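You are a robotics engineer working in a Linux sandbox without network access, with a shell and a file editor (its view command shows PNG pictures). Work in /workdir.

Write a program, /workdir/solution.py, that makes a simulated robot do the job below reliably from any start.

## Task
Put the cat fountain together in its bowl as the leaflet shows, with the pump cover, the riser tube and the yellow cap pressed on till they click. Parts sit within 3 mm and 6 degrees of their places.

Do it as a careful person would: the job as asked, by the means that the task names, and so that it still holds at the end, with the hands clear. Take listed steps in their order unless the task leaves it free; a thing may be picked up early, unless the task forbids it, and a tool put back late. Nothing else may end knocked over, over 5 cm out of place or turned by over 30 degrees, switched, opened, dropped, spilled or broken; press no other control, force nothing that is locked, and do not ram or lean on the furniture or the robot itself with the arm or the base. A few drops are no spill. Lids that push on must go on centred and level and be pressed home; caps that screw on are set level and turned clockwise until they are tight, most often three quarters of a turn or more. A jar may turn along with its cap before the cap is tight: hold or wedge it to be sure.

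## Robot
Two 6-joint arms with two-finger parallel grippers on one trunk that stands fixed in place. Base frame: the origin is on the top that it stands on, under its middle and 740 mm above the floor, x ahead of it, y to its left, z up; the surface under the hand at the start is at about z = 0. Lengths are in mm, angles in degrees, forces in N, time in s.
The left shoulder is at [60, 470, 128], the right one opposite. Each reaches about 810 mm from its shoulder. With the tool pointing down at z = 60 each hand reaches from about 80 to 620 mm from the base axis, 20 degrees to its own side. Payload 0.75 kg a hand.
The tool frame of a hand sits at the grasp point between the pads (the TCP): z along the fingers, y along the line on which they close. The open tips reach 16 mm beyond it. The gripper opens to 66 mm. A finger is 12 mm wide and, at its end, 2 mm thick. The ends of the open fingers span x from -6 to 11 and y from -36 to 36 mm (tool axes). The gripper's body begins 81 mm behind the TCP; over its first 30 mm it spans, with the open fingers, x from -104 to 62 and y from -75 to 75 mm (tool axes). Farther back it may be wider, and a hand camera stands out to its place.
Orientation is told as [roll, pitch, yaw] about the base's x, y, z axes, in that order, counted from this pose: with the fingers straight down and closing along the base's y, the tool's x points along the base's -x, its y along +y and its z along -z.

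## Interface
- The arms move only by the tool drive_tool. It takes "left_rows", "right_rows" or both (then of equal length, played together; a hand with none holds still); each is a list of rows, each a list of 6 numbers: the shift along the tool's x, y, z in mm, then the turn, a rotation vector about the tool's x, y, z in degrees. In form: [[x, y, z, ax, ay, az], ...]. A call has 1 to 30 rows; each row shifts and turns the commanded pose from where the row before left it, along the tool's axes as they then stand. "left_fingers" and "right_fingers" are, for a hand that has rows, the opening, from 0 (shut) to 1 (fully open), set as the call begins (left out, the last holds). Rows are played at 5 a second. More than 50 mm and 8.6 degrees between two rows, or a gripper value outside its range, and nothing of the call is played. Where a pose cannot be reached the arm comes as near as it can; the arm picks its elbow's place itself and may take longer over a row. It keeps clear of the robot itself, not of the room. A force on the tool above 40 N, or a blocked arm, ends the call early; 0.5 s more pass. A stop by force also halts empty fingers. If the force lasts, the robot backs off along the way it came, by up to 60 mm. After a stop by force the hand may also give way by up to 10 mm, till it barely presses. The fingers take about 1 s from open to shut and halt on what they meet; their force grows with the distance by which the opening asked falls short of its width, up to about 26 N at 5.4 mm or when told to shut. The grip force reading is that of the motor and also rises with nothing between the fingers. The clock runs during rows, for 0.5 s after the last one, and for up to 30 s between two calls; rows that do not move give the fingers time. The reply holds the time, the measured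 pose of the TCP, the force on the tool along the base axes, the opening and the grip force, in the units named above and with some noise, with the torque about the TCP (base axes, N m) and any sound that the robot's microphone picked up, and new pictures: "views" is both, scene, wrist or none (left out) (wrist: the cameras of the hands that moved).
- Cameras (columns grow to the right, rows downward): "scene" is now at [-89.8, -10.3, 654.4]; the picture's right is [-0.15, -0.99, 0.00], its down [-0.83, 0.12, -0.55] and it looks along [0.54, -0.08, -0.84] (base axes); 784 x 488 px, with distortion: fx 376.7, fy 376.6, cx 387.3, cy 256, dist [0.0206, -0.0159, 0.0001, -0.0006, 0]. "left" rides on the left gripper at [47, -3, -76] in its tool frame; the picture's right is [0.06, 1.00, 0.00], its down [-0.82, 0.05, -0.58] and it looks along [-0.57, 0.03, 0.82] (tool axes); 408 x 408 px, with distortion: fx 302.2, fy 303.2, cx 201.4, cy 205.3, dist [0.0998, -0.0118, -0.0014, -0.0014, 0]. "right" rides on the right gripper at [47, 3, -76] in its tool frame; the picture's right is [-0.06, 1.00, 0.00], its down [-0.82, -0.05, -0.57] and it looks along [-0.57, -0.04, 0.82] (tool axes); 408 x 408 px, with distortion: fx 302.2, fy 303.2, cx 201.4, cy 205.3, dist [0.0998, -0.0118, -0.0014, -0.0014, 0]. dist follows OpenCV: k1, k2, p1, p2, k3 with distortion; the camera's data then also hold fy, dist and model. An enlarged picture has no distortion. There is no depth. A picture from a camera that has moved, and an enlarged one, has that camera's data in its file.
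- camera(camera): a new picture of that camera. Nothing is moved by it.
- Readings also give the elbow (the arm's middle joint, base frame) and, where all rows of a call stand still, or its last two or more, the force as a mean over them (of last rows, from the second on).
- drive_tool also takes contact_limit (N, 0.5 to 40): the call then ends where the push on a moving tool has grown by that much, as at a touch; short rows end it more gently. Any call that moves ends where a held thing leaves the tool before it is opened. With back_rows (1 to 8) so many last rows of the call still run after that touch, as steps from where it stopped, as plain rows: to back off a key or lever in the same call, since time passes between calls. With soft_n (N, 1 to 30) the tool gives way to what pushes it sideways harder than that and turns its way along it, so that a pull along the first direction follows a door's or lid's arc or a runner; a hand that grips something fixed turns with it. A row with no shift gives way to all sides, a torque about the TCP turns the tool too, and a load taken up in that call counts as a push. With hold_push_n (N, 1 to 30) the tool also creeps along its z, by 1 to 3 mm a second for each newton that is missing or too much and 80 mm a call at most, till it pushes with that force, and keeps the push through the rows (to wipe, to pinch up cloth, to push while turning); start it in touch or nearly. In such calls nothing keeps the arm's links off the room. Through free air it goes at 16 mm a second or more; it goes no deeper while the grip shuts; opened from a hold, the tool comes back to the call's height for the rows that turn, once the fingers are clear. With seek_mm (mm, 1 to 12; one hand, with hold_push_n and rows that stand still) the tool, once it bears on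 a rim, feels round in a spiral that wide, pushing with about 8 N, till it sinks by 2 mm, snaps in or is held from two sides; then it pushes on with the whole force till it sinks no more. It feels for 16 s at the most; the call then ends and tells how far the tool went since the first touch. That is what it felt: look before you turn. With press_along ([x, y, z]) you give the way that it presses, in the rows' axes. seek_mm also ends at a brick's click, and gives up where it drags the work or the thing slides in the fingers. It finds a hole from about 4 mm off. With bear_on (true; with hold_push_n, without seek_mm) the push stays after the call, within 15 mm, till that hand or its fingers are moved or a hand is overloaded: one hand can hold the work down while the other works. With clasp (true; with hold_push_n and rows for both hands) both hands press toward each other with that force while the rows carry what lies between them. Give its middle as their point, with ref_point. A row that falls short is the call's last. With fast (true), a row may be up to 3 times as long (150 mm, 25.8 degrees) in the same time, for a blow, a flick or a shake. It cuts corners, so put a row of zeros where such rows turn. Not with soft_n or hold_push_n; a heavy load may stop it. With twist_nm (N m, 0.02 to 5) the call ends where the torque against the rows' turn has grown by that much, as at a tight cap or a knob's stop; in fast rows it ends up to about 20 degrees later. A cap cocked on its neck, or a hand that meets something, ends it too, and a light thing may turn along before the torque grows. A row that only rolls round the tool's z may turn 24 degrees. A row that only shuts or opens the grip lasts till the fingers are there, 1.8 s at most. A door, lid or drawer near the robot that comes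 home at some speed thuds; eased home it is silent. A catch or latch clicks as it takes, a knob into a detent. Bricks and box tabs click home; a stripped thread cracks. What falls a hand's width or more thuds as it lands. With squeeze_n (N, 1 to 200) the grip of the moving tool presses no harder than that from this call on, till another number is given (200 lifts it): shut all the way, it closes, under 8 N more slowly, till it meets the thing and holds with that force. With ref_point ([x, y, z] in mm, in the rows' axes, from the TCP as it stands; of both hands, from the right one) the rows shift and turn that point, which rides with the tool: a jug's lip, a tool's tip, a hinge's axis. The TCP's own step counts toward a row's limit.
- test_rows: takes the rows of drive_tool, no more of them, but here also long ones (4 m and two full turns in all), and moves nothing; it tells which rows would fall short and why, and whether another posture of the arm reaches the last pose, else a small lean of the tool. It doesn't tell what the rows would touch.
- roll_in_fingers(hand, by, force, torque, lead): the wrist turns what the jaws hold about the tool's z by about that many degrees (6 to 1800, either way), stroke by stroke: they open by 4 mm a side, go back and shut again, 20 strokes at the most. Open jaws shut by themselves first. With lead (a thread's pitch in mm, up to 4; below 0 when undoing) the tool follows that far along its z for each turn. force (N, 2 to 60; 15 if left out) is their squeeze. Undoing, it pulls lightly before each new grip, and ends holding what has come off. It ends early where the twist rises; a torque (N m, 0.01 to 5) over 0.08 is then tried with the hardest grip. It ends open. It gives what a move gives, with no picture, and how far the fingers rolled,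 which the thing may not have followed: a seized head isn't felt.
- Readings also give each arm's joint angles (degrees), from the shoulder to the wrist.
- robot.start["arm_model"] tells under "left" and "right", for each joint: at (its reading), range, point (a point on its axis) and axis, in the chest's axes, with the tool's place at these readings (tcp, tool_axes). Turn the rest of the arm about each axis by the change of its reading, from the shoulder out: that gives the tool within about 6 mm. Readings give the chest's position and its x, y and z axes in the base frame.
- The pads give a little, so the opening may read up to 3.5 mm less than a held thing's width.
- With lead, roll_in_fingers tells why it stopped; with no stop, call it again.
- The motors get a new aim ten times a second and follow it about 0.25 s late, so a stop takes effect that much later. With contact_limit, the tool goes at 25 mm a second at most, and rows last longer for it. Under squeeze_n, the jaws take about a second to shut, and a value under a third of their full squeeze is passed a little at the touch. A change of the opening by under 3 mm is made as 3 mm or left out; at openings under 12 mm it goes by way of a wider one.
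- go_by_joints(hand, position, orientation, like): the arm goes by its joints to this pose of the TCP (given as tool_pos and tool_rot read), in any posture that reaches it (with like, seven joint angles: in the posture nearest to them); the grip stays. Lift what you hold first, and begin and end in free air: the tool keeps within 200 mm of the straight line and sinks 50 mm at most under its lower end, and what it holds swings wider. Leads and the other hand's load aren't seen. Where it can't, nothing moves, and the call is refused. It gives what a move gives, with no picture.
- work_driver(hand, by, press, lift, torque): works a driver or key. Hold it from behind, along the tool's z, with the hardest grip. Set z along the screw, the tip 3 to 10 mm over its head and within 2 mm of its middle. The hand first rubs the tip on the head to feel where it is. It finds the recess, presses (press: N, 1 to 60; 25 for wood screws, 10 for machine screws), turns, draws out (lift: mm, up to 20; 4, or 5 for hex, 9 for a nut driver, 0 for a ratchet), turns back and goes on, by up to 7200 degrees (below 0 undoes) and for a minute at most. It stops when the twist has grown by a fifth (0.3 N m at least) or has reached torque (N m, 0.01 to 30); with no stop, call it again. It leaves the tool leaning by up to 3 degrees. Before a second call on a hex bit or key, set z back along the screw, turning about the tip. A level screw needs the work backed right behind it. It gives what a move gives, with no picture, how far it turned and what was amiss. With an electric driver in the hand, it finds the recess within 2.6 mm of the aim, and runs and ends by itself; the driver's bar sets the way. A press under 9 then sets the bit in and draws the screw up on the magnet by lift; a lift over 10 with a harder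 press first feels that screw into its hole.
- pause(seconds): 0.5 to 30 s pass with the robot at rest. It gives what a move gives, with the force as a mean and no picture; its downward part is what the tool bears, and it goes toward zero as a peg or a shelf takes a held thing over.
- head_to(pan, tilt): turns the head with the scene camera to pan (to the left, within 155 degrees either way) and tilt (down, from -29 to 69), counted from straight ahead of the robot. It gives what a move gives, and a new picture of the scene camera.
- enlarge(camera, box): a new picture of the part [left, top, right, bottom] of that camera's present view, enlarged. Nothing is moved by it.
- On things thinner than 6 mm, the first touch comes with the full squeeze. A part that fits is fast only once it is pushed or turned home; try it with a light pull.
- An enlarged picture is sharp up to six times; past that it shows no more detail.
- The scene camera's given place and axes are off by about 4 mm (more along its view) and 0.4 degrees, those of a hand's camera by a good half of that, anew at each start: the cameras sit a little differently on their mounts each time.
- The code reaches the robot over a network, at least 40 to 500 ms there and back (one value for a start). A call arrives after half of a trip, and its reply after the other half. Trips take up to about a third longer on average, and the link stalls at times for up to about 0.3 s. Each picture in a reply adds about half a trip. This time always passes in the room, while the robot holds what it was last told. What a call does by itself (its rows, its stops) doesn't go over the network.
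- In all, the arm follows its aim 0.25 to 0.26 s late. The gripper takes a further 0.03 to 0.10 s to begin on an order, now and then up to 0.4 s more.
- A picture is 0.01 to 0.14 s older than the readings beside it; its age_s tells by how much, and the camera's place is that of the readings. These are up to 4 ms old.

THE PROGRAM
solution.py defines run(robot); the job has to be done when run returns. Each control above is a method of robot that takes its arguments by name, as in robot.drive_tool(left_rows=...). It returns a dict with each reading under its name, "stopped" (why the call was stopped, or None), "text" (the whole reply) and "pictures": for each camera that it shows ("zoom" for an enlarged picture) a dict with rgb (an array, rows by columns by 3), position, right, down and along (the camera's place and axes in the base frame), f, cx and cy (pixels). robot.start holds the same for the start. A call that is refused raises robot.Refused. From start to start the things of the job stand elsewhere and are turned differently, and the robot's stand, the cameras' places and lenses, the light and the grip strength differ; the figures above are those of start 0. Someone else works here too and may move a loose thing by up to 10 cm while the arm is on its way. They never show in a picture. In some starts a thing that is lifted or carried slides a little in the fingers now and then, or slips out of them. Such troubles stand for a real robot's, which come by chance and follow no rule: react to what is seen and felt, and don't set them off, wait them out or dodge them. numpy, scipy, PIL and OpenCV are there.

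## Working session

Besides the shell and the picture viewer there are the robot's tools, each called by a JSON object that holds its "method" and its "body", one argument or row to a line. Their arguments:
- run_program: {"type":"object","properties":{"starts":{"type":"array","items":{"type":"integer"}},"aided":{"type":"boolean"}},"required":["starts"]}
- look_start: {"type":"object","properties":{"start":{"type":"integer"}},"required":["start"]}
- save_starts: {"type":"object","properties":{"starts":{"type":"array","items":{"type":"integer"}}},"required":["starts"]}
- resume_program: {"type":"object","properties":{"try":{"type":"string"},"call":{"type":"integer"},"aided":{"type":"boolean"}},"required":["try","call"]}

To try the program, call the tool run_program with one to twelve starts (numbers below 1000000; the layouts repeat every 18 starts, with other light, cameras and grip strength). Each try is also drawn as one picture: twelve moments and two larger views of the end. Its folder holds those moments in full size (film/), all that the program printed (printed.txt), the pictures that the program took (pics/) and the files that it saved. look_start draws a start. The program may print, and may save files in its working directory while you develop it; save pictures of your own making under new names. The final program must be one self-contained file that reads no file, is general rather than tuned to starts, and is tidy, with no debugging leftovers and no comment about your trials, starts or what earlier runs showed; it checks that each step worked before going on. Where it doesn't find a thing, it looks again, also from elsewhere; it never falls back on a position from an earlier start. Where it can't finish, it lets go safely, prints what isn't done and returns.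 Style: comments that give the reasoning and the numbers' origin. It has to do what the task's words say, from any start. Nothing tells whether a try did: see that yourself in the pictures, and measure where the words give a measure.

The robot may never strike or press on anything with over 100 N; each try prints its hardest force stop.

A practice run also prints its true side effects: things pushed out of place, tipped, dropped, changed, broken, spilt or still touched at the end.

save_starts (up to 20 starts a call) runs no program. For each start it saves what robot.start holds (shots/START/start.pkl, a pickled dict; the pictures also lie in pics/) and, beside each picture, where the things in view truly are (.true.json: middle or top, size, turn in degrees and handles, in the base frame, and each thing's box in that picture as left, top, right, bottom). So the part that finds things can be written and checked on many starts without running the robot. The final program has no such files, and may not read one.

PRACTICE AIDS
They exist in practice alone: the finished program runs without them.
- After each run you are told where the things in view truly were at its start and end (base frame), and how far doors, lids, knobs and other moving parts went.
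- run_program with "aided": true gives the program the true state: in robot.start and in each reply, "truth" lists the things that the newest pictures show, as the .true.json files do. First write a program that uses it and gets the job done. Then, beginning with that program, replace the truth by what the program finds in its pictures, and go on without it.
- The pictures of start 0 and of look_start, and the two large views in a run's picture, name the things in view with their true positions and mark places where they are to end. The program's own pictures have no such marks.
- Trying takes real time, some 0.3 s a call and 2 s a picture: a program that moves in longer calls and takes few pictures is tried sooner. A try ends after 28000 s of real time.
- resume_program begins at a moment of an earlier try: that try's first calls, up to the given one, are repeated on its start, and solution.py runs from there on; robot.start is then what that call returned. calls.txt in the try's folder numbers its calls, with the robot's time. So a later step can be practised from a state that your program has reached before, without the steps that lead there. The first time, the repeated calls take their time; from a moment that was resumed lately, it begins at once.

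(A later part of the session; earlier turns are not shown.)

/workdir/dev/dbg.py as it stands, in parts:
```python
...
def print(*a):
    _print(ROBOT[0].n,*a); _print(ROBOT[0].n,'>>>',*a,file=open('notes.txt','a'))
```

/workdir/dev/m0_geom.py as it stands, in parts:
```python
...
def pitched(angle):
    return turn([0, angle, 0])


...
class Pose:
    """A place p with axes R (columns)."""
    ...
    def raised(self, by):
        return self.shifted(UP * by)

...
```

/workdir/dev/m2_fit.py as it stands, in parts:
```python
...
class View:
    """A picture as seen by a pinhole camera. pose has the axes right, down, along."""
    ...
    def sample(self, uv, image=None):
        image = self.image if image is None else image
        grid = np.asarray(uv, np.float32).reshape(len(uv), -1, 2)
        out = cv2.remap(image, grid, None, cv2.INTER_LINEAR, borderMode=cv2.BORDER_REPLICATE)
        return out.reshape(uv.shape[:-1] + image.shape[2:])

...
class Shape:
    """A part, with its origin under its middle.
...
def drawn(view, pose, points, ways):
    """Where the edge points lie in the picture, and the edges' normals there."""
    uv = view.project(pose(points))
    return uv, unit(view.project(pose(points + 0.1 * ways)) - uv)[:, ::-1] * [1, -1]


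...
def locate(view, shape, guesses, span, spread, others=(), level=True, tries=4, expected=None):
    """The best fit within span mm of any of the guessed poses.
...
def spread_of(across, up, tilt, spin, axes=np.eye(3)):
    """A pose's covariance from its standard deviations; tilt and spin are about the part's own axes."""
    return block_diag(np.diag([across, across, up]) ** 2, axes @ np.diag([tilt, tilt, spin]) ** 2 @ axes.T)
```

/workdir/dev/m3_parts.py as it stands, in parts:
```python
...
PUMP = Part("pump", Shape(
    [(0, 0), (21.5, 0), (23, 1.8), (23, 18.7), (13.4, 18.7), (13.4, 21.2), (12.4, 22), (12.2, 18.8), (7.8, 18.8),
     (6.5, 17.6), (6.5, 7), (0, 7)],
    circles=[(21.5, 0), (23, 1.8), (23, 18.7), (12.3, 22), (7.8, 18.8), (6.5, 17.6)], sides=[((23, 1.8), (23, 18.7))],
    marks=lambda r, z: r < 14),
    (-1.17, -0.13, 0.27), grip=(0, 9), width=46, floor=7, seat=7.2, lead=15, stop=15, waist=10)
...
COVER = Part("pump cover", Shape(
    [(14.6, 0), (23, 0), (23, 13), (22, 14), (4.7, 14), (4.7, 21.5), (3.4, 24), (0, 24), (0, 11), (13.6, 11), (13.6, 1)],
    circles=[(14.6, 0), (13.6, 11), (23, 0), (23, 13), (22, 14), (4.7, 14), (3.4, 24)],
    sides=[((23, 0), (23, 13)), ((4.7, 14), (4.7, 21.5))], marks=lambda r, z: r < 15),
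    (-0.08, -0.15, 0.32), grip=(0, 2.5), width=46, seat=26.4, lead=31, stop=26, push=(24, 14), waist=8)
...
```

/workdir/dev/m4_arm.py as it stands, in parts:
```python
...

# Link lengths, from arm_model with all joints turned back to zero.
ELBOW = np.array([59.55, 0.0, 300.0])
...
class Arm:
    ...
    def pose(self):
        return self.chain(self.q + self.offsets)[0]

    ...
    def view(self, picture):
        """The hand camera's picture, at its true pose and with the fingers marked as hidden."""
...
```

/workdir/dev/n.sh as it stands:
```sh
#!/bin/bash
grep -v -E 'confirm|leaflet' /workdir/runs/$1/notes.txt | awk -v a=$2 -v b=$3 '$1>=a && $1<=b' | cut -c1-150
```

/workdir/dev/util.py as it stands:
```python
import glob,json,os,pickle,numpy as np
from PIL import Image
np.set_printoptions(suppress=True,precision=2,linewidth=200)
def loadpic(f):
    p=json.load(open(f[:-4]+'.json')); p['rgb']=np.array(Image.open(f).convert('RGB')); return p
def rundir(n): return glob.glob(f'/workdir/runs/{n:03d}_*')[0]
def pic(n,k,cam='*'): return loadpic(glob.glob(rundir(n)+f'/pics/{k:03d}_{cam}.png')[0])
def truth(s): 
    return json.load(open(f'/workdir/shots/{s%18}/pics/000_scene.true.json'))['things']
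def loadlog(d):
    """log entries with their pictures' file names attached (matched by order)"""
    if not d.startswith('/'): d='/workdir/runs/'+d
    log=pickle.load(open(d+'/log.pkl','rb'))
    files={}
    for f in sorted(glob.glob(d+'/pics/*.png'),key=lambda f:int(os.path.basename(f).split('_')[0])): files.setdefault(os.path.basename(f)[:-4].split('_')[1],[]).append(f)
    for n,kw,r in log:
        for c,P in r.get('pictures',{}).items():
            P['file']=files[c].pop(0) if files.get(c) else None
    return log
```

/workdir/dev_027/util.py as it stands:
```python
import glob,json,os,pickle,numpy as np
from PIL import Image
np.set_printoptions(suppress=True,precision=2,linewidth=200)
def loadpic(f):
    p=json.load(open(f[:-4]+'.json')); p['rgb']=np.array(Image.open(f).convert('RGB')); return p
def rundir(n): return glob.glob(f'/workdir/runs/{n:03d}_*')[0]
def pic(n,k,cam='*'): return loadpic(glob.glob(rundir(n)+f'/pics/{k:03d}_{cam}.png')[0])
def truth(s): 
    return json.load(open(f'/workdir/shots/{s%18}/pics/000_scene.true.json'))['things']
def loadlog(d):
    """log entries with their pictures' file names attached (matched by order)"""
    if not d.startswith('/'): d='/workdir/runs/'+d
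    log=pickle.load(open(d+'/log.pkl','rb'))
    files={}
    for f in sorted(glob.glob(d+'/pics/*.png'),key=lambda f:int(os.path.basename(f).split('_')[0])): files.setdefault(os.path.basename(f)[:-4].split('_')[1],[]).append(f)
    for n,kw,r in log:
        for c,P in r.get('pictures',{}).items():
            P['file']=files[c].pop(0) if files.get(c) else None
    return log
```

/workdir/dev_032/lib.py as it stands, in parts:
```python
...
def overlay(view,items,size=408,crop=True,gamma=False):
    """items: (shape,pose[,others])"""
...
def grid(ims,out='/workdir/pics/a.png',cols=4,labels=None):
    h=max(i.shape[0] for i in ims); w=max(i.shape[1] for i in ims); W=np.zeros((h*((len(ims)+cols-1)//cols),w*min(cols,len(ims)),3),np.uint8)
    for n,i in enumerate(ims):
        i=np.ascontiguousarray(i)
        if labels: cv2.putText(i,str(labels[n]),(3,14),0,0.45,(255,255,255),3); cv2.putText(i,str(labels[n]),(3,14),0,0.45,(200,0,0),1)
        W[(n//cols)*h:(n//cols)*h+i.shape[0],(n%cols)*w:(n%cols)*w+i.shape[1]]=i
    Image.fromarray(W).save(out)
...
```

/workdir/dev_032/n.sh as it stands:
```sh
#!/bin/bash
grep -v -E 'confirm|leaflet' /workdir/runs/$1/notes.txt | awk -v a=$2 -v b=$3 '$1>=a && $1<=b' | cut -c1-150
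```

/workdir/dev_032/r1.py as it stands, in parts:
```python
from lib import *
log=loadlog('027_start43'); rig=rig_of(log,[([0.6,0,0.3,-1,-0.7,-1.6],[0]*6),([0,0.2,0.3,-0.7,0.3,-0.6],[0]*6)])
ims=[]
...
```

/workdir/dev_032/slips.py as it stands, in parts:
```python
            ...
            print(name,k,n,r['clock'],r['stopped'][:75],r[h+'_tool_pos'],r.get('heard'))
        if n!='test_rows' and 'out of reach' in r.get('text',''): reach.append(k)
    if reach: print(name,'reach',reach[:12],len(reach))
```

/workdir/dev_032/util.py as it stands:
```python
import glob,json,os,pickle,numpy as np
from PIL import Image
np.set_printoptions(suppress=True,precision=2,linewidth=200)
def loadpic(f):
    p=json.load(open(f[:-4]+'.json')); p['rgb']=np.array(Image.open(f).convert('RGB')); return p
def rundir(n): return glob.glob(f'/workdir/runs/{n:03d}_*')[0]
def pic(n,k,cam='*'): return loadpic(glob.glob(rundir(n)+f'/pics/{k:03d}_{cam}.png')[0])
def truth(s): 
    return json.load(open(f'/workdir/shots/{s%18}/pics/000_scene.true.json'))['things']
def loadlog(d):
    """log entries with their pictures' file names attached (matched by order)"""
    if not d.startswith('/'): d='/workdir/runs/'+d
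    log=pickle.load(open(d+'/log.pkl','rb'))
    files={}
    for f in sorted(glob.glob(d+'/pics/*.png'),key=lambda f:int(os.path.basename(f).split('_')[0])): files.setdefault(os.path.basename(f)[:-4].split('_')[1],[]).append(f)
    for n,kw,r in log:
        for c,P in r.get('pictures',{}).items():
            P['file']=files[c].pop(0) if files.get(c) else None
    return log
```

View /workdir/pics/a.png

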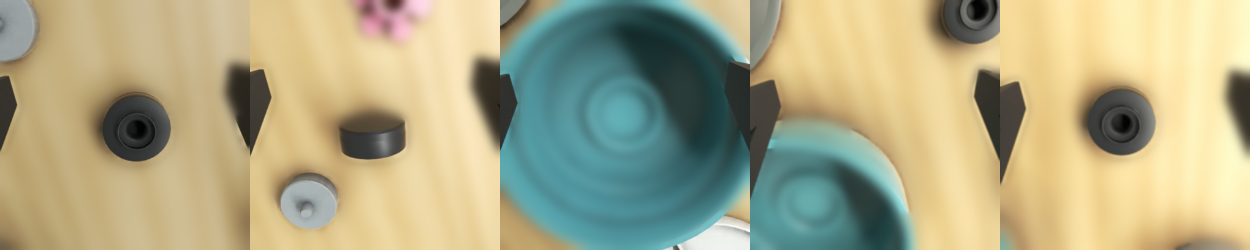

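{"method": "run_program", "body": {
  "starts": [1,2,4],
  "aided": true
}}

```text
start 1: the program ran to its end; ended at 1165 s after 593 calls; force stops 0; side effects: none; picture: runs/039_start1/film.png
truly, at the start (base frame, mm): fountain bowl middle [331.0, -12.0, 36.0], turned -88.0 degrees; fountain pump middle [64.0, -137.0, 11.0], turned -38.0 degrees; impeller middle [195.0, 31.0, 11.0], turned -134.0 degrees; foam sleeve middle [2.0, 129.0, 13.0], turned -44.0 degrees; filter carrier middle [365.0, 180.0, 11.0], turned 86.0 degrees; filter cartridge middle [440.0, -404.0, 10.0], turned -58.0 degrees; filter cartridge middle [370.0, 385.0, 10.0], turned -73.0 degrees; drinking dish middle [365.0, -205.0, 11.0], turned -90.0 degrees; fountain flower middle [83.0, -333.0, 9.0], turned 150.0 degrees; pump cover middle [194.0, -211.0, 12.0], turned 69.0 degrees; riser tube middle [220.0, 264.0, 50.0], turned -80.0 degrees; bubbler cap middle [275.0, 443.0, 8.0], turned 27.0 degrees; drying holder middle [224.0, 238.0, 14.0], turned -80.0 degrees; leaflet middle [626.0, -78.0, 133.0], turned -91.0 degrees
truly, at the end (base frame, mm): fountain bowl middle [331.0, -12.0, 36.0], turned -88.0 degrees; fountain pump middle [132.0, -267.0, 11.0], turned 161.0 degrees; impeller middle [60.0, -100.0, 8.0], turned 70.0 degrees; foam sleeve middle [2.0, 129.0, 13.0], turned -44.0 degrees; filter carrier middle [365.0, 180.0, 11.0], turned 86.0 degrees; filter cartridge middle [440.0, -404.0, 10.0], turned -58.0 degrees; filter cartridge middle [370.0, 385.0, 10.0], turned -73.0 degrees; drinking dish middle [365.0, -205.0, 11.0], turned -90.0 degrees; fountain flower middle [83.0, -333.0, 9.0], turned 150.0 degrees; pump cover middle [121.0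, -218.0, 12.0], turned 11.0 degrees; riser tube middle [220.0, 264.0, 50.0], turned -80.0 degrees; bubbler cap middle [275.0, 443.0, 8.0], turned 27.0 degrees; drying holder middle [224.0, 238.0, 14.0], turned -80.0 degrees
62 DROP pump carry [ 136. -126.   58.] 223 -> [(127.0, -125.0, 11.0, 0, -54.0)]
62 Trouble: injected
152 DROP impeller carry [235.  22.  93.] 100 -> [(238.0, 23.0, 11.0, 0, -131.0)]
152 Trouble: injected
251 Trouble: the pump cover is not where it was
288 DROP pump cover carry [261. -83. 100.] 97 -> [(213.0, -133.0, 12.0, 180, -151.0)]
288 Trouble: injected
385 Trouble: the pump cover is not where it was
431 Trouble: the pump cover is not where it was
552 Trouble: the pump is not where it was
572 Trouble: the pump is not where it was
592 Trouble: the pump is not where it was
593 Not fitted: pump cover, foam sleeve, riser tube, filter carrier, filter cartridge, filter cartridge, drinking dish, flower, yellow cap

start 2: the program ran to its end; ended at 1792 s after 840 calls; force stops 1, the hardest at 52 N; side effects: none; picture: runs/039_start2/film.png
truly, at the start (base frame, mm): fountain bowl middle [236.0, -47.0, 36.0], turned -101.0 degrees; fountain pump middle [84.0, -200.0, 11.0], turned 50.0 degrees; impeller middle [381.0, -60.0, 11.0], turned 6.0 degrees; foam sleeve middle [35.0, 212.0, 13.0], turned -106.0 degrees; filter carrier middle [320.0, 158.0, 11.0], turned 175.0 degrees; filter cartridge middle [320.0, -517.0, 10.0], turned -121.0 degrees; filter cartridge middle [459.0, 356.0, 10.0], turned -48.0 degrees; drinking dish middle [269.0, -252.0, 11.0], turned -90.0 degrees; fountain flower middle [137.0, -306.0, 9.0], turned 175.0 degrees; pump cover middle [25.0, -287.0, 12.0], turned 172.0 degrees; riser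 tube middle [174.0, 176.0, 50.0], turned -80.0 degrees; bubbler cap middle [162.0, 294.0, 8.0], turned 108.0 degrees; leaflet middle [556.0, -117.0, 133.0], turned -93.0 degrees; drying holder middle [179.0, 150.0, 14.0], turned -80.0 degrees
truly, at the end (base frame, mm): fountain bowl middle [236.0, -47.0, 36.0], turned -101.0 degrees; fountain pump middle [236.0, -48.0, 19.0], turned -45.0 degrees; impeller middle [412.0, 49.0, 8.0], turned 166.0 degrees; foam sleeve middle [35.0, 212.0, 13.0], turned -106.0 degrees; filter carrier middle [320.0, 158.0, 11.0], turned 175.0 degrees; filter cartridge middle [320.0, -517.0, 10.0], turned -121.0 degrees; filter cartridge middle [459.0, 356.0, 10.0], turned -48.0 degrees; drinking dish middle [269.0, -252.0, 11.0], turned -90.0 degrees; fountain flower middle [137.0, -306.0, 9.0], turned 175.0 degrees; pump cover middle [25.0, -287.0, 12.0], turned 172.0 degrees; riser tube middle [174.0, 176.0, 50.0], turned -80.0 degrees; bubbler cap middle [162.0, 294.0, 8.0], turned 108.0 degrees; drying holder middle [179.0, 150.0, 14.0], turned -80.0 degrees
61 DROP pump carry [ 155. -109.   96.] 103 -> [(113.0, -150.0, 11.0, 180, -130.0)]
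61 Trouble: injected
91 Trouble: the right arm was stopped: stopped in row 25 (right hand): the force on the tool passed its limit at 52 N (the readings are from after the stop); the commanded pose is now the measured one
225 DROP impeller carry [317.   4.  92.] 95 -> [(412.0, 49.0, 8.0, 80, 166.0)]
225 Trouble: injected
340 Trouble: the impeller is nowhere to be seen
398 Trouble: the impeller is not where it was
508 Trouble: the impeller is nowhere to be seen
617 Trouble: the impeller is nowhere to be seen
728 Trouble: the impeller is nowhere to be seen
839 Trouble: the impeller is nowhere to be seen
840 Not fitted: impeller, pump cover, foam sleeve, riser tube, filter carrier, filter cartridge, filter cartridge, drinking dish, flower, yellow cap

start 4: the program ran to its end; ended at 1687 s after 730 calls; force stops 0; side effects: none; picture: runs/039_start4/film.png
truly, at the start (base frame, mm): fountain bowl middle [285.0, -48.0, 36.0], turned -90.0 degrees; fountain pump middle [81.0, -298.0, 11.0], turned -144.0 degrees; impeller middle [71.0, 165.0, 11.0], turned 42.0 degrees; foam sleeve middle [144.0, -178.0, 13.0], turned 16.0 degrees; filter carrier middle [354.0, 179.0, 11.0], turned 69.0 degrees; filter cartridge middle [242.0, -419.0, 10.0], turned -177.0 degrees; filter cartridge middle [320.0, 401.0, 10.0], turned 104.0 degrees; drinking dish middle [289.0, -272.0, 11.0], turned -87.0 degrees; fountain flower middle [387.0, -411.0, 9.0], turned -105.0 degrees; pump cover middle [23.0, -203.0, 12.0], turned -160.0 degrees; riser tube middle [165.0, 296.0, 50.0], turned -92.0 degrees; bubbler cap middle [95.0, 278.0, 8.0], turned -151.0 degrees; leaflet middle [578.0, -1.0, 133.0], turned -90.0 degrees; drying holder middle [164.0, 270.0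, 14.0], turned -92.0 degrees
truly, at the end (base frame, mm): fountain bowl middle [285.0, -48.0, 36.0], turned -90.0 degrees; fountain pump middle [285.0, -48.0, 19.0], turned -167.0 degrees; impeller middle [174.0, 14.0, 8.0], turned 104.0 degrees; foam sleeve middle [160.0, -155.0, 13.0], turned 22.0 degrees; filter carrier middle [354.0, 179.0, 11.0], turned 69.0 degrees; filter cartridge middle [242.0, -419.0, 10.0], turned -177.0 degrees; filter cartridge middle [320.0, 401.0, 10.0], turned 104.0 degrees; drinking dish middle [289.0, -272.0, 11.0], turned -87.0 degrees; fountain flower middle [387.0, -411.0, 9.0], turned -105.0 degrees; pump cover middle [23.0, -203.0, 12.0], turned -160.0 degrees; riser tube middle [165.0, 296.0, 50.0], turned -92.0 degrees; bubbler cap middle [95.0, 278.0, 8.0], turned -151.0 degrees; drying holder middle [164.0, 270.0, 14.0], turned -92.0 degrees
60 DROP pump carry [ 127. -210.   56.] 228 -> [(131.0, -201.0, 11.0, 0, -153.0)]
60 Trouble: injected
146 DROP impeller carry [184.  24.  85.] 128 -> [(174.0, 14.0, 8.0, 80, 104.0)]
146 Trouble: injected
247 Trouble: the impeller is nowhere to be seen
346 Trouble: the impeller is nowhere to be seen
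440 Trouble: the impeller is nowhere to be seen
536 Trouble: the impeller is nowhere to be seen
632 Trouble: the impeller is nowhere to be seen
729 Trouble: the impeller is nowhere to be seen
730 Not fitted: impeller, pump cover, foam sleeve, riser tube, filter carrier, filter cartridge, filter cartridge, drinking dish, flower, yellow cap
```

```bash
cd /workdir/dev; ./n.sh 039_start1 288 552 | grep -v rim; echo; ./n.sh 039_start2 61 190 | grep -v rim
```

```text
288 >>> DROP pump cover carry [261. -83. 100.] 97 -> [(213.0, -133.0, 12.0, 180, -151.0)]
288 >>> Trouble: injected
310 rough pump cover 0.37/148 d[0. 0. 0. 0. 0. 0.] [323.3 -21.9 33. ] 13
311 examine pump cover 0.38/434 d[-4.9 -4.1 -0.7 0.9 3.3 -0.4]
311 rough pump cover 0.28/101 d[0. 0. 0. 0. 0. 0.] [311.1 -12.1 46. ] 91
311 rough pump cover 0.59/119 d[0. 0. 0. 0. 0. 0.] [ 210.1 -134.5 26.8] 178
312 examine pump cover 0.45/339 d[ 0.4 0.2 -3.4 3.4 4.6 -0.1]
312 rough pump cover 0.33/183 d[0. 0. 0. 0. 0. 0.] [315.3 -32.3 40.7] 11
313 examine pump cover 0.33/457 d[-4.2 -4.3 7.4 1.5 0.8 0.2]
313 rough pump cover 0.54/140 d[0. 0. 0. 0. 0. 0.] [ 210. -135.1 30.8] 176
314 examine pump cover 0.47/325 d[ 0.4 0.7 -7.3 0.7 4.9 0.1]
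314 rough pump cover 0.39/156 d[0. 0. 0. 0. 0. 0.] [ 209.9 -134.5 28.1] 147
315 examine pump cover 0.34/387 d[-2.2 -0.8 -8.3 -3.9 8.1 1.1]
319 rough pump cover 0.32/199 d[0. 0. 0. 0. 0. 0.] [ 211.2 -133.7 10.3] 11
319 rough pump cover 0.36/131 d[0. 0. 0. 0. 0. 0.] [ 212.4 -131. 11.3] 90
320 examine pump cover 0.23/291 d[ 0. 0.1 -0.6 0. 0. -0.4]
320 rough pump cover 0.49/180 d[0. 0. 0. 0. 0. 0.] [ 210.4 -134.1 23.6] 179
321 examine pump cover 0.48/395 d[-0. -0.1 1.6 0.9 0.4 0. ]
321 rough pump cover 0.37/173 d[0. 0. 0. 0. 0. 0.] [ 211.1 -131.4 12.7] 24
322 examine pump cover 0.26/407 d[ 0.1 -0. 0.4 0.7 -1.3 0.4]
322 rough pump cover 0.56/170 d[0. 0. 0. 0. 0. 0.] [ 209.7 -135.5 22.2] 156
323 examine pump cover 0.40/341 d[-0.4 -0.8 2.3 -1. -3.5 0.1]
323 rough pump cover 0.53/180 d[0. 0. 0. 0. 0. 0.] [ 209.8 -135.4 22.8] 142
324 examine pump cover 0.45/394 d[-0. 0. 0.3 0.3 -0.8 1.1]
329 rough pump cover 0.20/192 d[0. 0. 0. 0. 0. 0.] [740.5 355.4 -4.3] 2
329 rough pump cover 0.18/162 d[0. 0. 0. 0. 0. 0.] [754.8 331. 26.4] 92
329 rough pump cover 0.15/175 d[0. 0. 0. 0. 0. 0.] [745.5 384.3 25.8] 177
329 rough pump cover 0.24/154 d[0. 0. 0. 0. 0. 0.] [734.5 343.4 8.2] 26
329 rough pump cover 0.20/183 d[0. 0. 0. 0. 0. 0.] [748.1 420.7 17.1] 153
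329 rough pump cover 0.35/175 d[0. 0. 0. 0. 0. 0.] [751.5 358.6 39.4] 127
330 examine pump cover 0.38/369 d[-0.7 -0.6 4.2 -0.4 -5.7 0.5]
335 rough pump cover 0.51/58 d[0. 0. 0. 0. 0. 0.] [327.3 -16.3 11.6] 7
336 examine pump cover 0.77/78 d[ 0.9 2.1 -5.7 -7.3 -2. -0.3]
336 rough pump cover 0.34/131 d[0. 0. 0. 0. 0. 0.] [310.6 1.3 28. ] 91
337 examine pump cover 0.20/314 d[-0. 0.3 0.1 0.1 0.1 0.6]
337 rough pump cover 0.40/133 d[0. 0. 0. 0. 0. 0.] [328.5 -16.6 29.9] 176
338 examine pump cover 0.87/103 d[-0.3 3. -4.3 -1.5 -3.4 -0. ]
338 TURN right 19 179 179 [ 120. -240.1 24. ]
341 pick pump cover 0.52/269 d[-0. -0.3 0.4 -0.8 -0.4 0. ]
343 pick pump cover 0.53/103 d[-2.6 -0.9 -5.6 1.2 0.6 -0. ]
349 grip [3.9 0.1 8.8] 44.3 46
351 hold pump cover 0.37/355 d[ 1.4 2.7 5.3 -0.3 -0.8 -0. ]
355 hold pump cover 0.39/346 d[ 0.2 0.4 -0.4 -0.1 1.4 0. ]
359 TURN right 23 135 90 [ 123.1 -228.4 23. ]
364 pick pump cover 0.43/356 d[ 1.1 -3.1 -7. 0.7 -0.1 0. ]
366 pick pump cover 0.35/430 d[-0.3 0.2 0.7 -0.3 0.3 0. ]
370 grip [-0.8 0.5 -0.2] 45.0 46
372 hold pump cover 0.42/304 d[ 0. -0.9 0.9 -3.7 -1. 0. ]
378 hold pump cover 0.45/317 d[-1. -1.3 -3. -2.3 0.6 -0.5]
382 TURN right 2 90 90 [ 114. -229.6 23. ]
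385 pick pump cover 0.09/311 d[14.1 -6.4 0.8 0.7 -0.2 1.8]
385 >>> Trouble: the pump cover is not where it was
403 rough pump cover 0.33/192 d[0. 0. 0. 0. 0. 0.] [ 130.2 -269.6 10.2] 6
404 examine pump cover 0.26/426 d[-0.2 0.8 -2.1 -1.7 4.5 0.3]
404 rough pump cover 0.36/172 d[0. 0. 0. 0. 0. 0.] [ 131.9 -269.6 15.4] 91
405 examine pump cover 0.24/370 d[-0.1 0.2 -1. 3.9 -0.2 0.7]
405 rough pump cover 0.29/181 d[0. 0. 0. 0. 0. 0.] [ 130.5 -270.1 21.1] 178
405 rough pump cover 0.35/206 d[0. 0. 0. 0. 0. 0.] [ 133.8 -268.7 10.8] 27
406 examine pump cover 0.29/418 d[-0.3 0.7 -1.3 0.6 3.8 1. ]
406 rough pump cover 0.34/178 d[0. 0. 0. 0. 0. 0.] [ 130.2 -270.7 20.2] 160
407 examine pump cover 0.52/388 d[-0.1 0.6 -2.7 0.4 -6.2 -0.7]
407 rough pump cover 0.36/183 d[0. 0. 0. 0. 0. 0.] [ 129.7 -271.1 21.8] 152
408 examine pump cover 0.53/384 d[ 0.5 1. -4.4 -2.5 2.7 0.1]
412 rough pump cover 0.31/186 d[0. 0. 0. 0. 0. 0.] [ 210.6 -133. -12.9] 6
412 rough pump cover 0.35/181 d[0. 0. 0. 0. 0. 0.] [ 209.5 -134.7 23. ] 94
413 examine pump cover 0.21/380 d[ 0.1 0.3 -0.5 3.5 -2.7 0.2]
413 rough pump cover 0.49/180 d[0. 0. 0. 0. 0. 0.] [ 210.4 -134.1 23.5] 179
414 examine pump cover 0.47/394 d[ 0.1 -0. 1.2 1.2 1. 0. ]
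414 rough pump cover 0.42/189 d[0. 0. 0. 0. 0. 0.] [ 211. -131.2 12.7] 26
415 examine pump cover 0.20/408 d[ 0.4 -0.2 0.6 -0.9 -3.1 0.3]
415 rough pump cover 0.52/154 d[0. 0. 0. 0. 0. 0.] [ 210. -135.1 21.1] 155
416 examine pump cover 0.39/377 d[-0.3 -0.4 1.3 -0.3 -0.3 -0.2]
416 rough pump cover 0.52/177 d[0. 0. 0. 0. 0. 0.] [ 210.1 -134.5 21.1] 140
417 examine pump cover 0.44/396 d[-0.3 -0.9 2.1 -3. -3.1 -2.4]
421 rough pump cover 0.20/163 d[0. 0. 0. 0. 0. 0.] [-23. -21.7 3. ] 6
421 rough pump cover 0.28/136 d[0. 0. 0. 0. 0. 0.] [-12.6 -5.1 24.3] 92
421 rough pump cover 0.25/94 d[0. 0. 0. 0. 0. 0.] [-24.8 -0.5 21.6] 176
421 rough pump cover 0.24/199 d[0. 0. 0. 0. 0. 0.] [ 44.7 -109.3 -1.8] 23
421 rough pump cover 0.25/136 d[0. 0. 0. 0. 0. 0.] [-24.8 -13.3 26.6] 152
421 rough pump cover 0.41/133 d[0. 0. 0. 0. 0. 0.] [-12.9 -14.9 36.6] 123
422 examine pump cover 0.22/385 d[ 0.8 -2.5 2.9 0. -0.1 0.2]
426 rough pump cover 0.23/67 d[0. 0. 0. 0. 0. 0.] [305.9 84.4 31. ] 3
426 rough pump cover 0.21/59 d[0. 0. 0. 0. 0. 0.] [319.8 81.2 69.6] 88
426 rough pump cover 0.32/45 d[0. 0. 0. 0. 0. 0.] [322.8 93.9 86.3] 179
426 rough pump cover 0.12/100 d[0. 0. 0. 0. 0. 0.] [308.5 84. 47.1] 19
426 rough pump cover 0.25/192 d[0. 0. 0. 0. 0. 0.] [317.7 -27.6 75.3] 165
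426 rough pump cover 0.77/28 d[0. 0. 0. 0. 0. 0.] [329.7 90.4 44. ] 120
427 examine pump cover 0.43/97 d[ 1.5 2.4 -3.1 -0.6 0.3 -0.5]
428 TURN right 26 119 90 [ 136.9 -271.6 23. ]
431 pick pump cover 0.29/361 d[-0.2 0.2 -0.8 -1.6 -0.1 -0.5]
431 >>> Trouble: the pump cover is not where it was
449 rough pump cover 0.28/196 d[0. 0. 0. 0. 0. 0.] [ 130.5 -269.6 9.3] 6
449 rough pump cover 0.37/178 d[0. 0. 0. 0. 0. 0.] [ 131.9 -269.5 15.2] 92
450 examine pump cover 0.24/375 d[ 0.1 0.6 -1.1 0. 0.3 0.3]
450 rough pump cover 0.29/184 d[0. 0. 0. 0. 0. 0.] [ 130.6 -269.9 20.7] 178
450 rough pump cover 0.34/208 d[0. 0. 0. 0. 0. 0.] [ 133.9 -268.9 10.9] 27
451 examine pump cover 0.27/427 d[-0.4 -0.7 -0.2 -2.9 3.9 -0.8]
451 rough pump cover 0.35/179 d[0. 0. 0. 0. 0. 0.] [ 130.4 -270.5 19.8] 160
452 examine pump cover 0.45/387 d[-0.3 0.6 -2.1 1.3 -2.5 -0.2]
452 rough pump cover 0.31/185 d[0. 0. 0. 0. 0. 0.] [ 129.8 -270.9 21.4] 153
456 rough pump cover 0.30/197 d[0. 0. 0. 0. 0. 0.] [ 210.5 -133. 9.4] 14
456 rough pump cover 0.35/130 d[0. 0. 0. 0. 0. 0.] [ 211.6 -131.6 15.3] 91
457 examine pump cover 0.22/289 d[ 0.4 0.3 -2.3 -0.4 -0.5 -0. ]
457 rough pump cover 0.50/179 d[0. 0. 0. 0. 0. 0.] [ 210.4 -134.1 23.6] 179
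458 examine pump cover 0.46/396 d[ 0.1 -0.2 1.7 0.9 0.7 0. ]
458 rough pump cover 0.36/206 d[0. 0. 0. 0. 0. 0.] [ 211. -132.8 8.2] 15
459 examine pump cover 0.19/449 d[ 0.3 0.4 -0.7 1.1 1.4 0.3]
459 rough pump cover 0.55/170 d[0. 0. 0. 0. 0. 0.] [ 209.8 -135.4 21.9] 156
460 examine pump cover 0.43/381 d[-0. -0.2 0.5 -0.2 2.2 -0.8]
460 rough pump cover 0.54/181 d[0. 0. 0. 0. 0. 0.] [ 209.8 -135.4 22.9] 142
461 examine pump cover 0.44/396 d[ 0. 0.1 0.1 0.1 -0.1 -0. ]
465 rough pump cover 0.21/153 d[0. 0. 0. 0. 0. 0.] [-23.9 -29.9 1.1] 6
465 rough pump cover 0.27/125 d[0. 0. 0. 0. 0. 0.] [-2.1 1.7 19.7] 93
465 rough pump cover 0.24/106 d[0. 0. 0. 0. 0. 0.] [-19.8 0.1 21.5] 175
465 rough pump cover 0.23/193 d[0. 0. 0. 0. 0. 0.] [ 45.3 -106.4 -8.6] 19
465 rough pump cover 0.26/126 d[0. 0. 0. 0. 0. 0.] [-1.6 0.1 18.9] 159
465 rough pump cover 0.43/138 d[0. 0. 0. 0. 0. 0.] [-10.7 -16.7 39.2] 124
466 examine pump cover 0.24/384 d[ 0.6 -0.6 1. 0.1 0.2 -0.3]
470 rough pump cover 0.23/78 d[0. 0. 0. 0. 0. 0.] [306.8 83.6 30.8] 4
470 rough pump cover 0.37/59 d[0. 0. 0. 0. 0. 0.] [320.4 98. 72. ] 95
471 examine pump cover 0.13/369 d[-0.1 -3.1 3. 1.8 -2.3 -0.7]
471 rough pump cover 0.28/41 d[0. 0. 0. 0. 0. 0.] [317.4 86.8 95.3] 178
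471 rough pump cover 0.17/71 d[0. 0. 0. 0. 0. 0.] [347.5 -98.6 4.1] 13
471 rough pump cover 0.26/187 d[0. 0. 0. 0. 0. 0.] [317.5 -28.3 72.2] 158
471 rough pump cover 0.42/60 d[0. 0. 0. 0. 0. 0.] [325.9 84.2 51.4] 120
472 examine pump cover 0.16/264 d[-1.5 -4.5 5.6 -1.1 0.1 -0.2]
472 TURN right 24 134 90 [ 168.5 -351.5 23. ]
478 pick pump cover 0.56/361 d[ 2. -2.2 -3.8 0.3 1.1 0. ]
480 pick pump cover 0.52/429 d[-0.9 0.9 0.8 0. 0.3 0. ]
484 grip [-1.1 0.3 -1.3] 44.3 46
486 hold pump cover 0.53/302 d[-1.3 1.7 2.3 -1.4 -1.6 0. ]
491 hold pump cover 0.45/299 d[ 0.5 -0.1 -0.7 -0.3 0.3 0.3]
500 TURN right 2 90 90 [ 114. -229.6 23. ]
503 pick pump cover 0.80/311 d[-0.8 -0.5 0.5 -0. 0. -0.2]
506 pick pump cover 0.79/382 d[-0.2 0. 0.1 0. -0. 0. ]
510 grip [-0.1 0.9 0. ] 44.3 46
512 hold pump cover 0.82/241 d[ 0.9 0.3 -0.6 -1.4 1.4 -1.2]
516 hold pump cover 0.82/241 d[ 0. 0.1 -0.4 -0.1 -0. 0. ]
520 TURN right 31 41 0 [ 120. -220. 0.]
523 pick pump cover 0.75/355 d[ 1.1 -0.1 1.1 0.2 0.1 0.2]
525 pick pump cover 0.78/440 d[ 0.2 -0.3 -0.4 0. 0. -0.2]
533 grip [0.5 0.2 0.1] 45.0 46
535 hold pump cover 0.75/283 d[-0.4 -0.3 -0.6 -0.2 -0.1 -0.1]
541 hold pump cover 0.78/279 d[-0. 0.5 -0.5 -0.1 0. -0. ]
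545 PLAN pump cover right 0 0
551 sight bowl 0.92/361 d[ 0. 0.2 -0. 0. -0. -0. ]
552 sight pump 0.19/338 d[ 3. -1.6 1. -0.2 -0.5 0. ]
552 >>> Trouble: the pump is not where it was

61 >>> DROP pump carry [ 155. -109.   96.] 103 -> [(113.0, -150.0, 11.0, 180, -130.0)]
61 >>> Trouble: injected
86 rough pump 0.16/192 d[0. 0. 0. 0. 0. 0.] [ 119.3 -148.2 51.3] 2
86 rough pump 0.25/109 d[0. 0. 0. 0. 0. 0.] [173. -45.5 42.4] 92
86 rough pump 0.55/128 d[0. 0. 0. 0. 0. 0.] [ 113.1 -148.4 27.9] 174
87 examine pump 0.87/377 d[ 0. 0.4 -5.2 5.9 -1. -0.4]
88 TURN right 28 135 90 [ 350.6 -382.8 23. ]
91 >>> Trouble: the right arm was stopped: stopped in row 25 (right hand): the force on the tool passed its limit at 52 N (the readings are from after
112 TURN right 28 135 90 [ 350.6 -382.8 23. ]
117 pick pump 0.57/300 d[ 0.5 -0.8 -0.5 0.5 0.4 0. ]
120 pick pump 0.51/348 d[-0.4 0. 0.1 -0. 0.1 0. ]
127 grip [ 0. 0.7 -0.1] 45.1 46
129 hold pump 0.65/227 d[ 1.6 -0.3 -0.3 -0.1 -0.3 -0. ]
135 hold pump 0.70/225 d[ 0.7 0.3 0.1 0. 0.2 -0. ]
139 TURN right 68 53 0 [ 440. -460. 0.]
144 pick pump 0.35/391 d[-2.7 -4. 0.6 0.1 0.2 1. ]
146 pick pump 0.38/455 d[ 0.4 0. 0.4 0.1 0.4 -0.6]
151 grip [ 0.5 0.1 -0.6] 44.5 46
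153 hold pump 0.55/287 d[-0.2 -0.3 0.2 -0.6 -2.1 -0.2]
159 hold pump 0.56/287 d[ 0.2 -0.1 -0.2 -0.2 0.1 -0. ]
163 PLAN pump right 0 0
170 sight bowl 0.83/387 d[-0. -0. 0.2 0. -0.1 -0. ]
174 pick pump 0.72/320 d[-0.8 1.2 -0.4 0.1 0.1 0. ]
176 pick pump 0.71/412 d[-0. -0.3 0.2 0.1 -0.2 -0. ]
182 grip [ 0.3 -0.2 -0.8] 43.7 46
184 hold pump 0.66/349 d[ 0.6 0.3 0.1 0.1 -0.2 -0. ]
```

```bash
cd /workdir/dev; cat > x2.py <<'EOF'
from lib import *
ims=[]
def P(run,n): 
    log=loadlog(run); return list(log[n][2]['pictures'].values())[0]['file']
for run,n in (('039_start1',321),('039_start1',480),('039_start2',120)):
    log=loadlog(run); V,cal=pickle.load(open('/workdir/runs/'+run+'/views.pkl','rb'))
    v=[x for x in V if x[0]==n and x[1]!='rough'][0]; view=View(loadpic(log[n][2]['pictures']['zoom']['file'])); view.pose=Pose(v[3],v[4])
    ims.append(overlay(view,[((COVER if 'cover' in v[2] else PUMP).shape,Pose(v[5],v[6]))],400))
log=loadlog('039_start4'); N=[int(l.split()[0]) for l in open('/workdir/runs/039_start4/notes.txt') if 'examine impeller' in l]; print(N[:5])
for n in N[:1]: ims.append(cv2.resize(loadpic(log[n][2]['pictures']['zoom']['file'])['rgb'],(400,400)))
grid(ims,cols=4)
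log=loadlog('039_start2')
for n in (88,89,90,91,92):
    k,kw,r=log[n]; print(n,k,len(kw.get('right_rows',[])),r.get('right_tool_pos'),r.get('right_tool_rot'),r.get('right_wrist_force'),r.get('right_joint angles'),r.get('text','')[:100] if k=='test_rows' else '')
print([ (t['name'],t['centre']) for t in log[70][2].get('truth',[])][:0])
EOF
python3 x2.py
```

```text
[170, 176, 267, 268, 274]
88 test_rows 3 None None None None every row is in reach
89 drive_tool 30 [78.4, -186.3, 320.8] [-28.3, -18.0, 20.9] [1.0, -1.9, -1.8] [100.6, 1.1, 0.0, 77.2, -25.6, 125.4, 73.6] 
90 drive_tool 5 [70.1, -179.5, 320.1] [-24.9, -22.2, 17.0] [-0.5, -0.4, 0.0] [102.8, 1.3, 0.0, 76.9, -26.6, 123.9, 80.0] 
91 drive_tool 27 [-48.3, -305.9, 29.9] [-24.6, -23.0, 17.2] [-0.7, -1.6, 5.4] [132.1, 7.2, 0.0, 130.2, -8.7, 74.9, 124.7] 
92 drive_tool 7 [-49.1, -305.7, 60.4] [-24.4, -22.8, 16.9] [-1.1, 0.3, -0.5] [132.0, 2.6, 0.0, 128.4, -8.4, 81.0, 123.7] 
[]
```

View /workdir/pics/a.png

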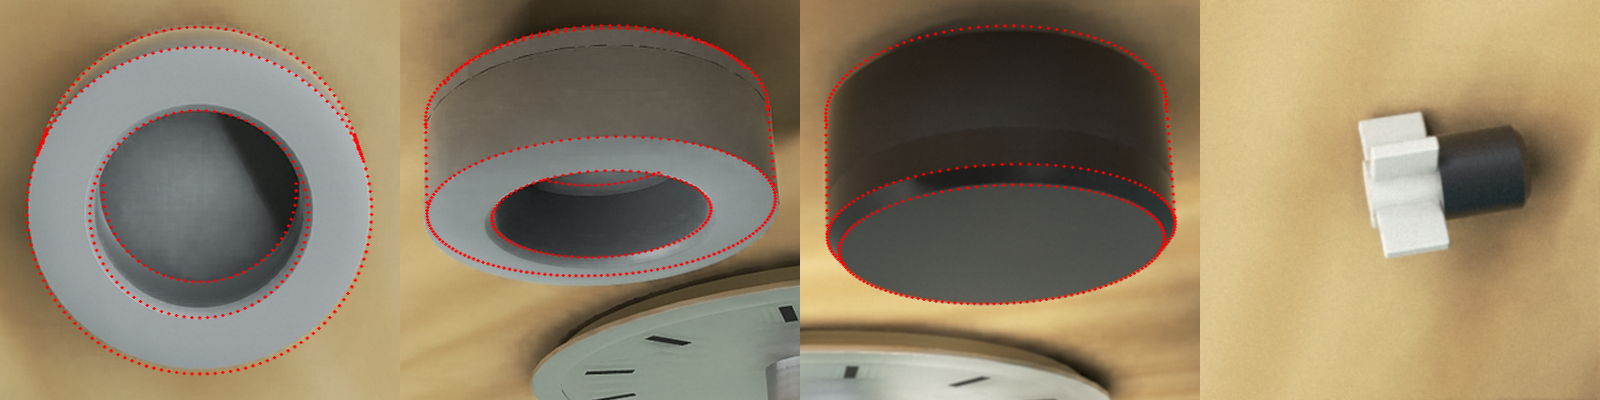

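```bash
cd /workdir/dev; cat > x3.py <<'EOF'
from lib import *
log=loadlog('039_start2')
for n in (89,90,91): print(n,log[n][2]['text'][:420].replace('\n',' | '))
print(log[0][2]['arm_model']['right']['range'])
for run in ('027_start44','027_start43'):
  log=loadlog(run)
  for k,(n,kw,r) in enumerate(log):
    if n!='test_rows' and 'out of reach' in r.get('text',''): print(run,k,r['text'][:260].replace('\n',' | ')); break
EOF
python3 x3.py
```

```text
89 clock: 183.9 | left_tool_pos: [296.3, 466.7, 239.0] | left_tool_rot: [-2.1, 1.1, -2.2] | left_wrist_force: [-0.2, 0.2, 0.2] | left_wrist_torque: [0.0, 0.02, -0.01] | left_gripper_width: 66.1 | left_gripper_force: 0.0 | left_joint angles: [-0.8, -22.4, 0.0, 110.4, 2.0, 93.3, -3.0] | left_elbow: [0.9, 469.0, 428.0] | right_tool_pos: [78.4, -186.3, 320.8] | right_tool_rot: [-28.3, -18.0, 20.9] | right_wrist_force: [1.0, -1.9, -1.8] | right_wri
90 clock: 185.5 | left_tool_pos: [296.3, 466.7, 239.0] | left_tool_rot: [-2.1, 1.1, -2.2] | left_wrist_force: [-0.2, 0.7, 0.2] | left_wrist_torque: [0.0, 0.02, 0.0] | left_gripper_width: 66.1 | left_gripper_force: 0.1 | left_joint angles: [-0.8, -22.4, 0.0, 110.4, 2.0, 93.3, -3.0] | left_elbow: [0.9, 469.0, 428.0] | right_tool_pos: [70.1, -179.5, 320.1] | right_tool_rot: [-24.9, -22.2, 17.0] | right_wrist_force: [-0.5, -0.4, 0.0] | right_wrist
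91 clock: 191.4 | left_tool_pos: [296.3, 466.7, 239.0] | left_tool_rot: [-2.1, 1.1, -2.2] | left_wrist_force: [0.2, -0.7, 0.1] | left_wrist_torque: [0.02, 0.04, -0.02] | left_gripper_width: 66.1 | left_gripper_force: 0.0 | left_joint angles: [-0.8, -22.4, 0.0, 110.4, 2.0, 93.3, -3.0] | left_elbow: [0.9, 469.0, 428.0] | right_tool_pos: [-48.3, -305.9, 29.9] | right_tool_rot: [-24.6, -23.0, 17.2] | right_wrist_force: [-0.7, -1.6, 5.4] | right_wr
[[-175.0, 175.0], [-104.0, 70.0], [0.0, 0.0], [2.0, 178.0], [-175.0, 175.0], [-105.0, 126.0], [-175.0, 175.0]]
027_start44 416 clock: 696.3 | left_tool_pos: [204.3, 476.6, 49.3] | left_tool_rot: [-1.8, -14.0, -150.8] | left_wrist_force: [0.8, 0.2, -0.4] | left_wrist_torque: [0.06, 0.05, 0.03] | left_gripper_width: 45.0 | left_gripper_force: 0.1 | left_joint angles: [-7.4, -19.3, 0.0, 148.0, 3.8, 65
027_start43 186 clock: 374.7 | left_tool_pos: [20.5, 109.5, 389.9] | left_tool_rot: [-1.2, 0.4, -14.3] | left_wrist_force: [0.7, 1.2, -0.5] | left_wrist_torque: [0.05, -0.02, 0.03] | left_gripper_width: 47.5 | left_gripper_force: 3.8 | left_joint angles: [95.9, 11.6, 0.0, 41.7, 0.8, 125.7,
```

```bash
cd /workdir/dev; cat > x3.py <<'EOF'
from lib import *
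def extra(r): return [l[:330] for l in r['text'].split('\n') if not l.startswith(('left_','right_','clock','chest','head'))]
log=loadlog('039_start2')
for n in (89,90,91): print(n,extra(log[n][2]),log[n][2]['stopped'],[k for k in log[n][2] if not k.startswith(('left_','right_'))] if n==89 else '')
for run in ('027_start44','027_start43'):
  log=loadlog(run)
  for k,(n,kw,r) in enumerate(log):
    if n!='test_rows' and 'out of reach' in r.get('text',''): print(run,k,extra(r)); break
import glob
for d in sorted(glob.glob('/workdir/runs/03[2-9]*/log.pkl')):
    L=pickle.load(open(d,'rb')); x=[k for k,(n,kw,r) in enumerate(L) if n!='test_rows' and 'out of reach' in r.get('text','')]
    if x: print(d[14:25],x[:10],len(x))
EOF
python3 x3.py
```

```text
89 ['right hand out of reach, approached as far as the arm can: row 19 (row 19: joint 5 at its end (1 is at the shoulder); short by 18.0 mm and 4.0 degrees)', "right joints allow a turn about the tool's z of: [100.0, -250.0]"] None ['stopped', 'text', 'clock', 'right hand out of reach, approached as far as the arm can', "right joints allow a turn about the tool's z of", 'chest position', 'chest axes', 'head pan, tilt', 'truth', 'pictures']
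90 ["right joints allow a turn about the tool's z of: [90.0, -250.0]"] None 
91 ["right joints allow a turn about the tool's z of: [50.0, -300.0]", 'stops so far: 1, the hardest at 52 N', 'stopped in row 25 (right hand): the force on the tool passed its limit at 52 N (the readings are from after the stop); the commanded pose is now the measured one'] stopped in row 25 (right hand): the force on the tool passed its limit at 52 N (the readings are from after the stop); the commanded pose is now the measured one 
027_start44 416 ["left hand out of reach, approached as far as the arm can: row 3 (row 3: the arm would meet the robot's body; short by 4.0 mm and 0.0 degrees)", "left joints allow a turn about the tool's z of: [10.0, 0.0]"]
027_start43 186 ['left hand out of reach, approached as far as the arm can: row 22 (row 22: joint 5 at its end (1 is at the shoulder); short by 9.0 mm and 0.0 degrees)', "left joints allow a turn about the tool's z of: [250.0, -90.0]"]
039_start1/ [360, 361, 473, 475] 4
039_start2/ [89, 113] 2
```

```bash
cd /workdir/dev; cat > x2.py <<'EOF'
from lib import *
ims=[]; M=0
outer=Shape([(0,0),(23,0),(23,13),(22,14),(0,14)],circles=[(23,0),(23,13)],sides=[((23,0),(23,13))])
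RS=np.arange(12,16.01,0.1); ZS=np.arange(-1,13,0.25)
for run,n in (('039_start1',321),('039_start1',480),('039_start1',478),('039_start1',312)):
    log=loadlog(run); V,cal=pickle.load(open('/workdir/runs/'+run+'/views.pkl','rb'))
    v=[x for x in V if x[0]==n and x[1]!='rough'][0]; view=View(loadpic(log[n][2]['pictures']['zoom']['file'])); view.pose=Pose(v[3],v[4])
    g=Pose([*v[5][:2],24],pitched(180))
    f=locate(view,outer,[g.raised(z) for z in (-2,0,2)],5,spread_of(3,1,1,.01),level=False,tries=8); print(f.share,f.pose.p,f.pose.tilt)
    S=np.zeros((len(RS),len(ZS)))
    gx=cv2.Sobel(view.image.mean(2),cv2.CV_32F,1,0)/8; gy=cv2.Sobel(view.image.mean(2),cv2.CV_32F,0,1)/8
    a=np.linspace(0,2*np.pi,90,endpoint=False)
    for i,r in enumerate(RS):
        for j,z in enumerate(ZS):
            uv,nn=drawn(view,f.pose,np.c_[r*np.cos(a),r*np.sin(a),0*a+z],np.c_[-np.sin(a),np.cos(a),0*a])
            S[i,j]=np.mean(np.minimum(abs(view.sample(uv,gx)*nn[:,0]+view.sample(uv,gy)*nn[:,1]),3))
    pk=np.argwhere(S==cv2.dilate(S,np.ones((5,5),np.uint8))); pk=pk[np.argsort(-S[tuple(pk.T)])[:5]]
    print([(round(RS[i],1),ZS[j],round(S[i,j],1)) for i,j in pk].__repr__().replace('np.float64',''))
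    ims.append(overlay(view,[(outer,f.pose)],400))
grid(ims)
EOF
python3 x2.py
```

```text
0.8327986728882233 [ 210.44 -134.09   23.87] 179.89340772609108
[((15.0), (0.25), (3.0)), ((15.1), (0.25), (3.0)), ((15.1), (0.5), (3.0)), ((15.0), (0.0), (3.0)), ((14.4), (2.5), (3.0))]
0.7579259386540792 [ 210.32 -134.29   23.96] 179.77642342414163
[((14.1), (0.75), (3.0)), ((14.0), (0.75), (3.0)), ((15.0), (0.0), (2.6)), ((13.5), (-1.0), (1.9)), ((12.8), (-0.75), (1.9))]
0.8477120072810165 [ 210.26 -134.25   24.09] 179.7509020435731
[((13.8), (1.0), (3.0)), ((13.9), (0.75), (3.0)), ((13.9), (1.0), (3.0)), ((14.0), (0.75), (3.0)), ((13.7), (1.0), (3.0))]
0.9658138104721775 [ 210.38 -134.21   23.58] 179.68934430339175
[((13.8), (6.25), (3.0)), ((13.8), (6.5), (3.0)), ((13.8), (8.0), (3.0)), ((13.8), (7.75), (3.0)), ((13.8), (7.5), (3.0))]
```

```bash
cd /workdir/dev; sed -i 's/np.mean(np.minimum(abs(view.sample(uv,gx)\*nn\[:,0\]+view.sample(uv,gy)\*nn\[:,1\]),3))/np.mean(np.sqrt(abs(view.sample(uv,gx)*nn[:,0]+view.sample(uv,gy)*nn[:,1])))/; s/    ims.append(overlay.*/    ims.append(cv2.resize(np.dstack([(255*S.T\/S.max()).astype(np.uint8)]*3),(41*6,56*6),interpolation=0)); M=M+S/' x2.py; cat >> x2.py <<'EOF'
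S=M; pk=np.argwhere(S==cv2.dilate(S,np.ones((5,5),np.uint8))); pk=pk[np.argsort(-S[tuple(pk.T)])[:7]]
print([(round(RS[i],1),ZS[j],round(S[i,j],1)) for i,j in pk].__repr__().replace('np.float64',''))
EOF
python3 x2.py | grep -v '^0\.'
```

```text
[((14.1), (1.0), (4.0)), ((14.6), (2.5), (3.3)), ((15.2), (0.25), (3.0)), ((14.6), (-1.0), (2.7)), ((13.8), (5.5), (2.4))]
[((13.9), (1.0), (3.6)), ((15.1), (0.0), (3.2)), ((14.7), (0.25), (3.0)), ((15.4), (1.75), (2.1)), ((12.5), (0.25), (2.1))]
[((14.0), (1.0), (4.2)), ((15.1), (0.0), (3.4)), ((13.6), (-1.0), (1.8)), ((12.0), (9.5), (1.4)), ((12.8), (10.0), (1.4))]
[((14.1), (11.0), (4.4)), ((14.2), (12.0), (4.4)), ((14.1), (0.25), (3.7)), ((15.2), (-0.75), (3.5)), ((15.6), (2.75), (3.0))]
[((14.1), (1.0), (15.3)), ((15.2), (0.0), (12.9)), ((15.0), (1.5), (9.1)), ((14.1), (10.75), (9.1)), ((13.8), (6.25), (7.3)), ((13.9), (7.75), (7.2)), ((15.7), (4.75), (6.7))]
```

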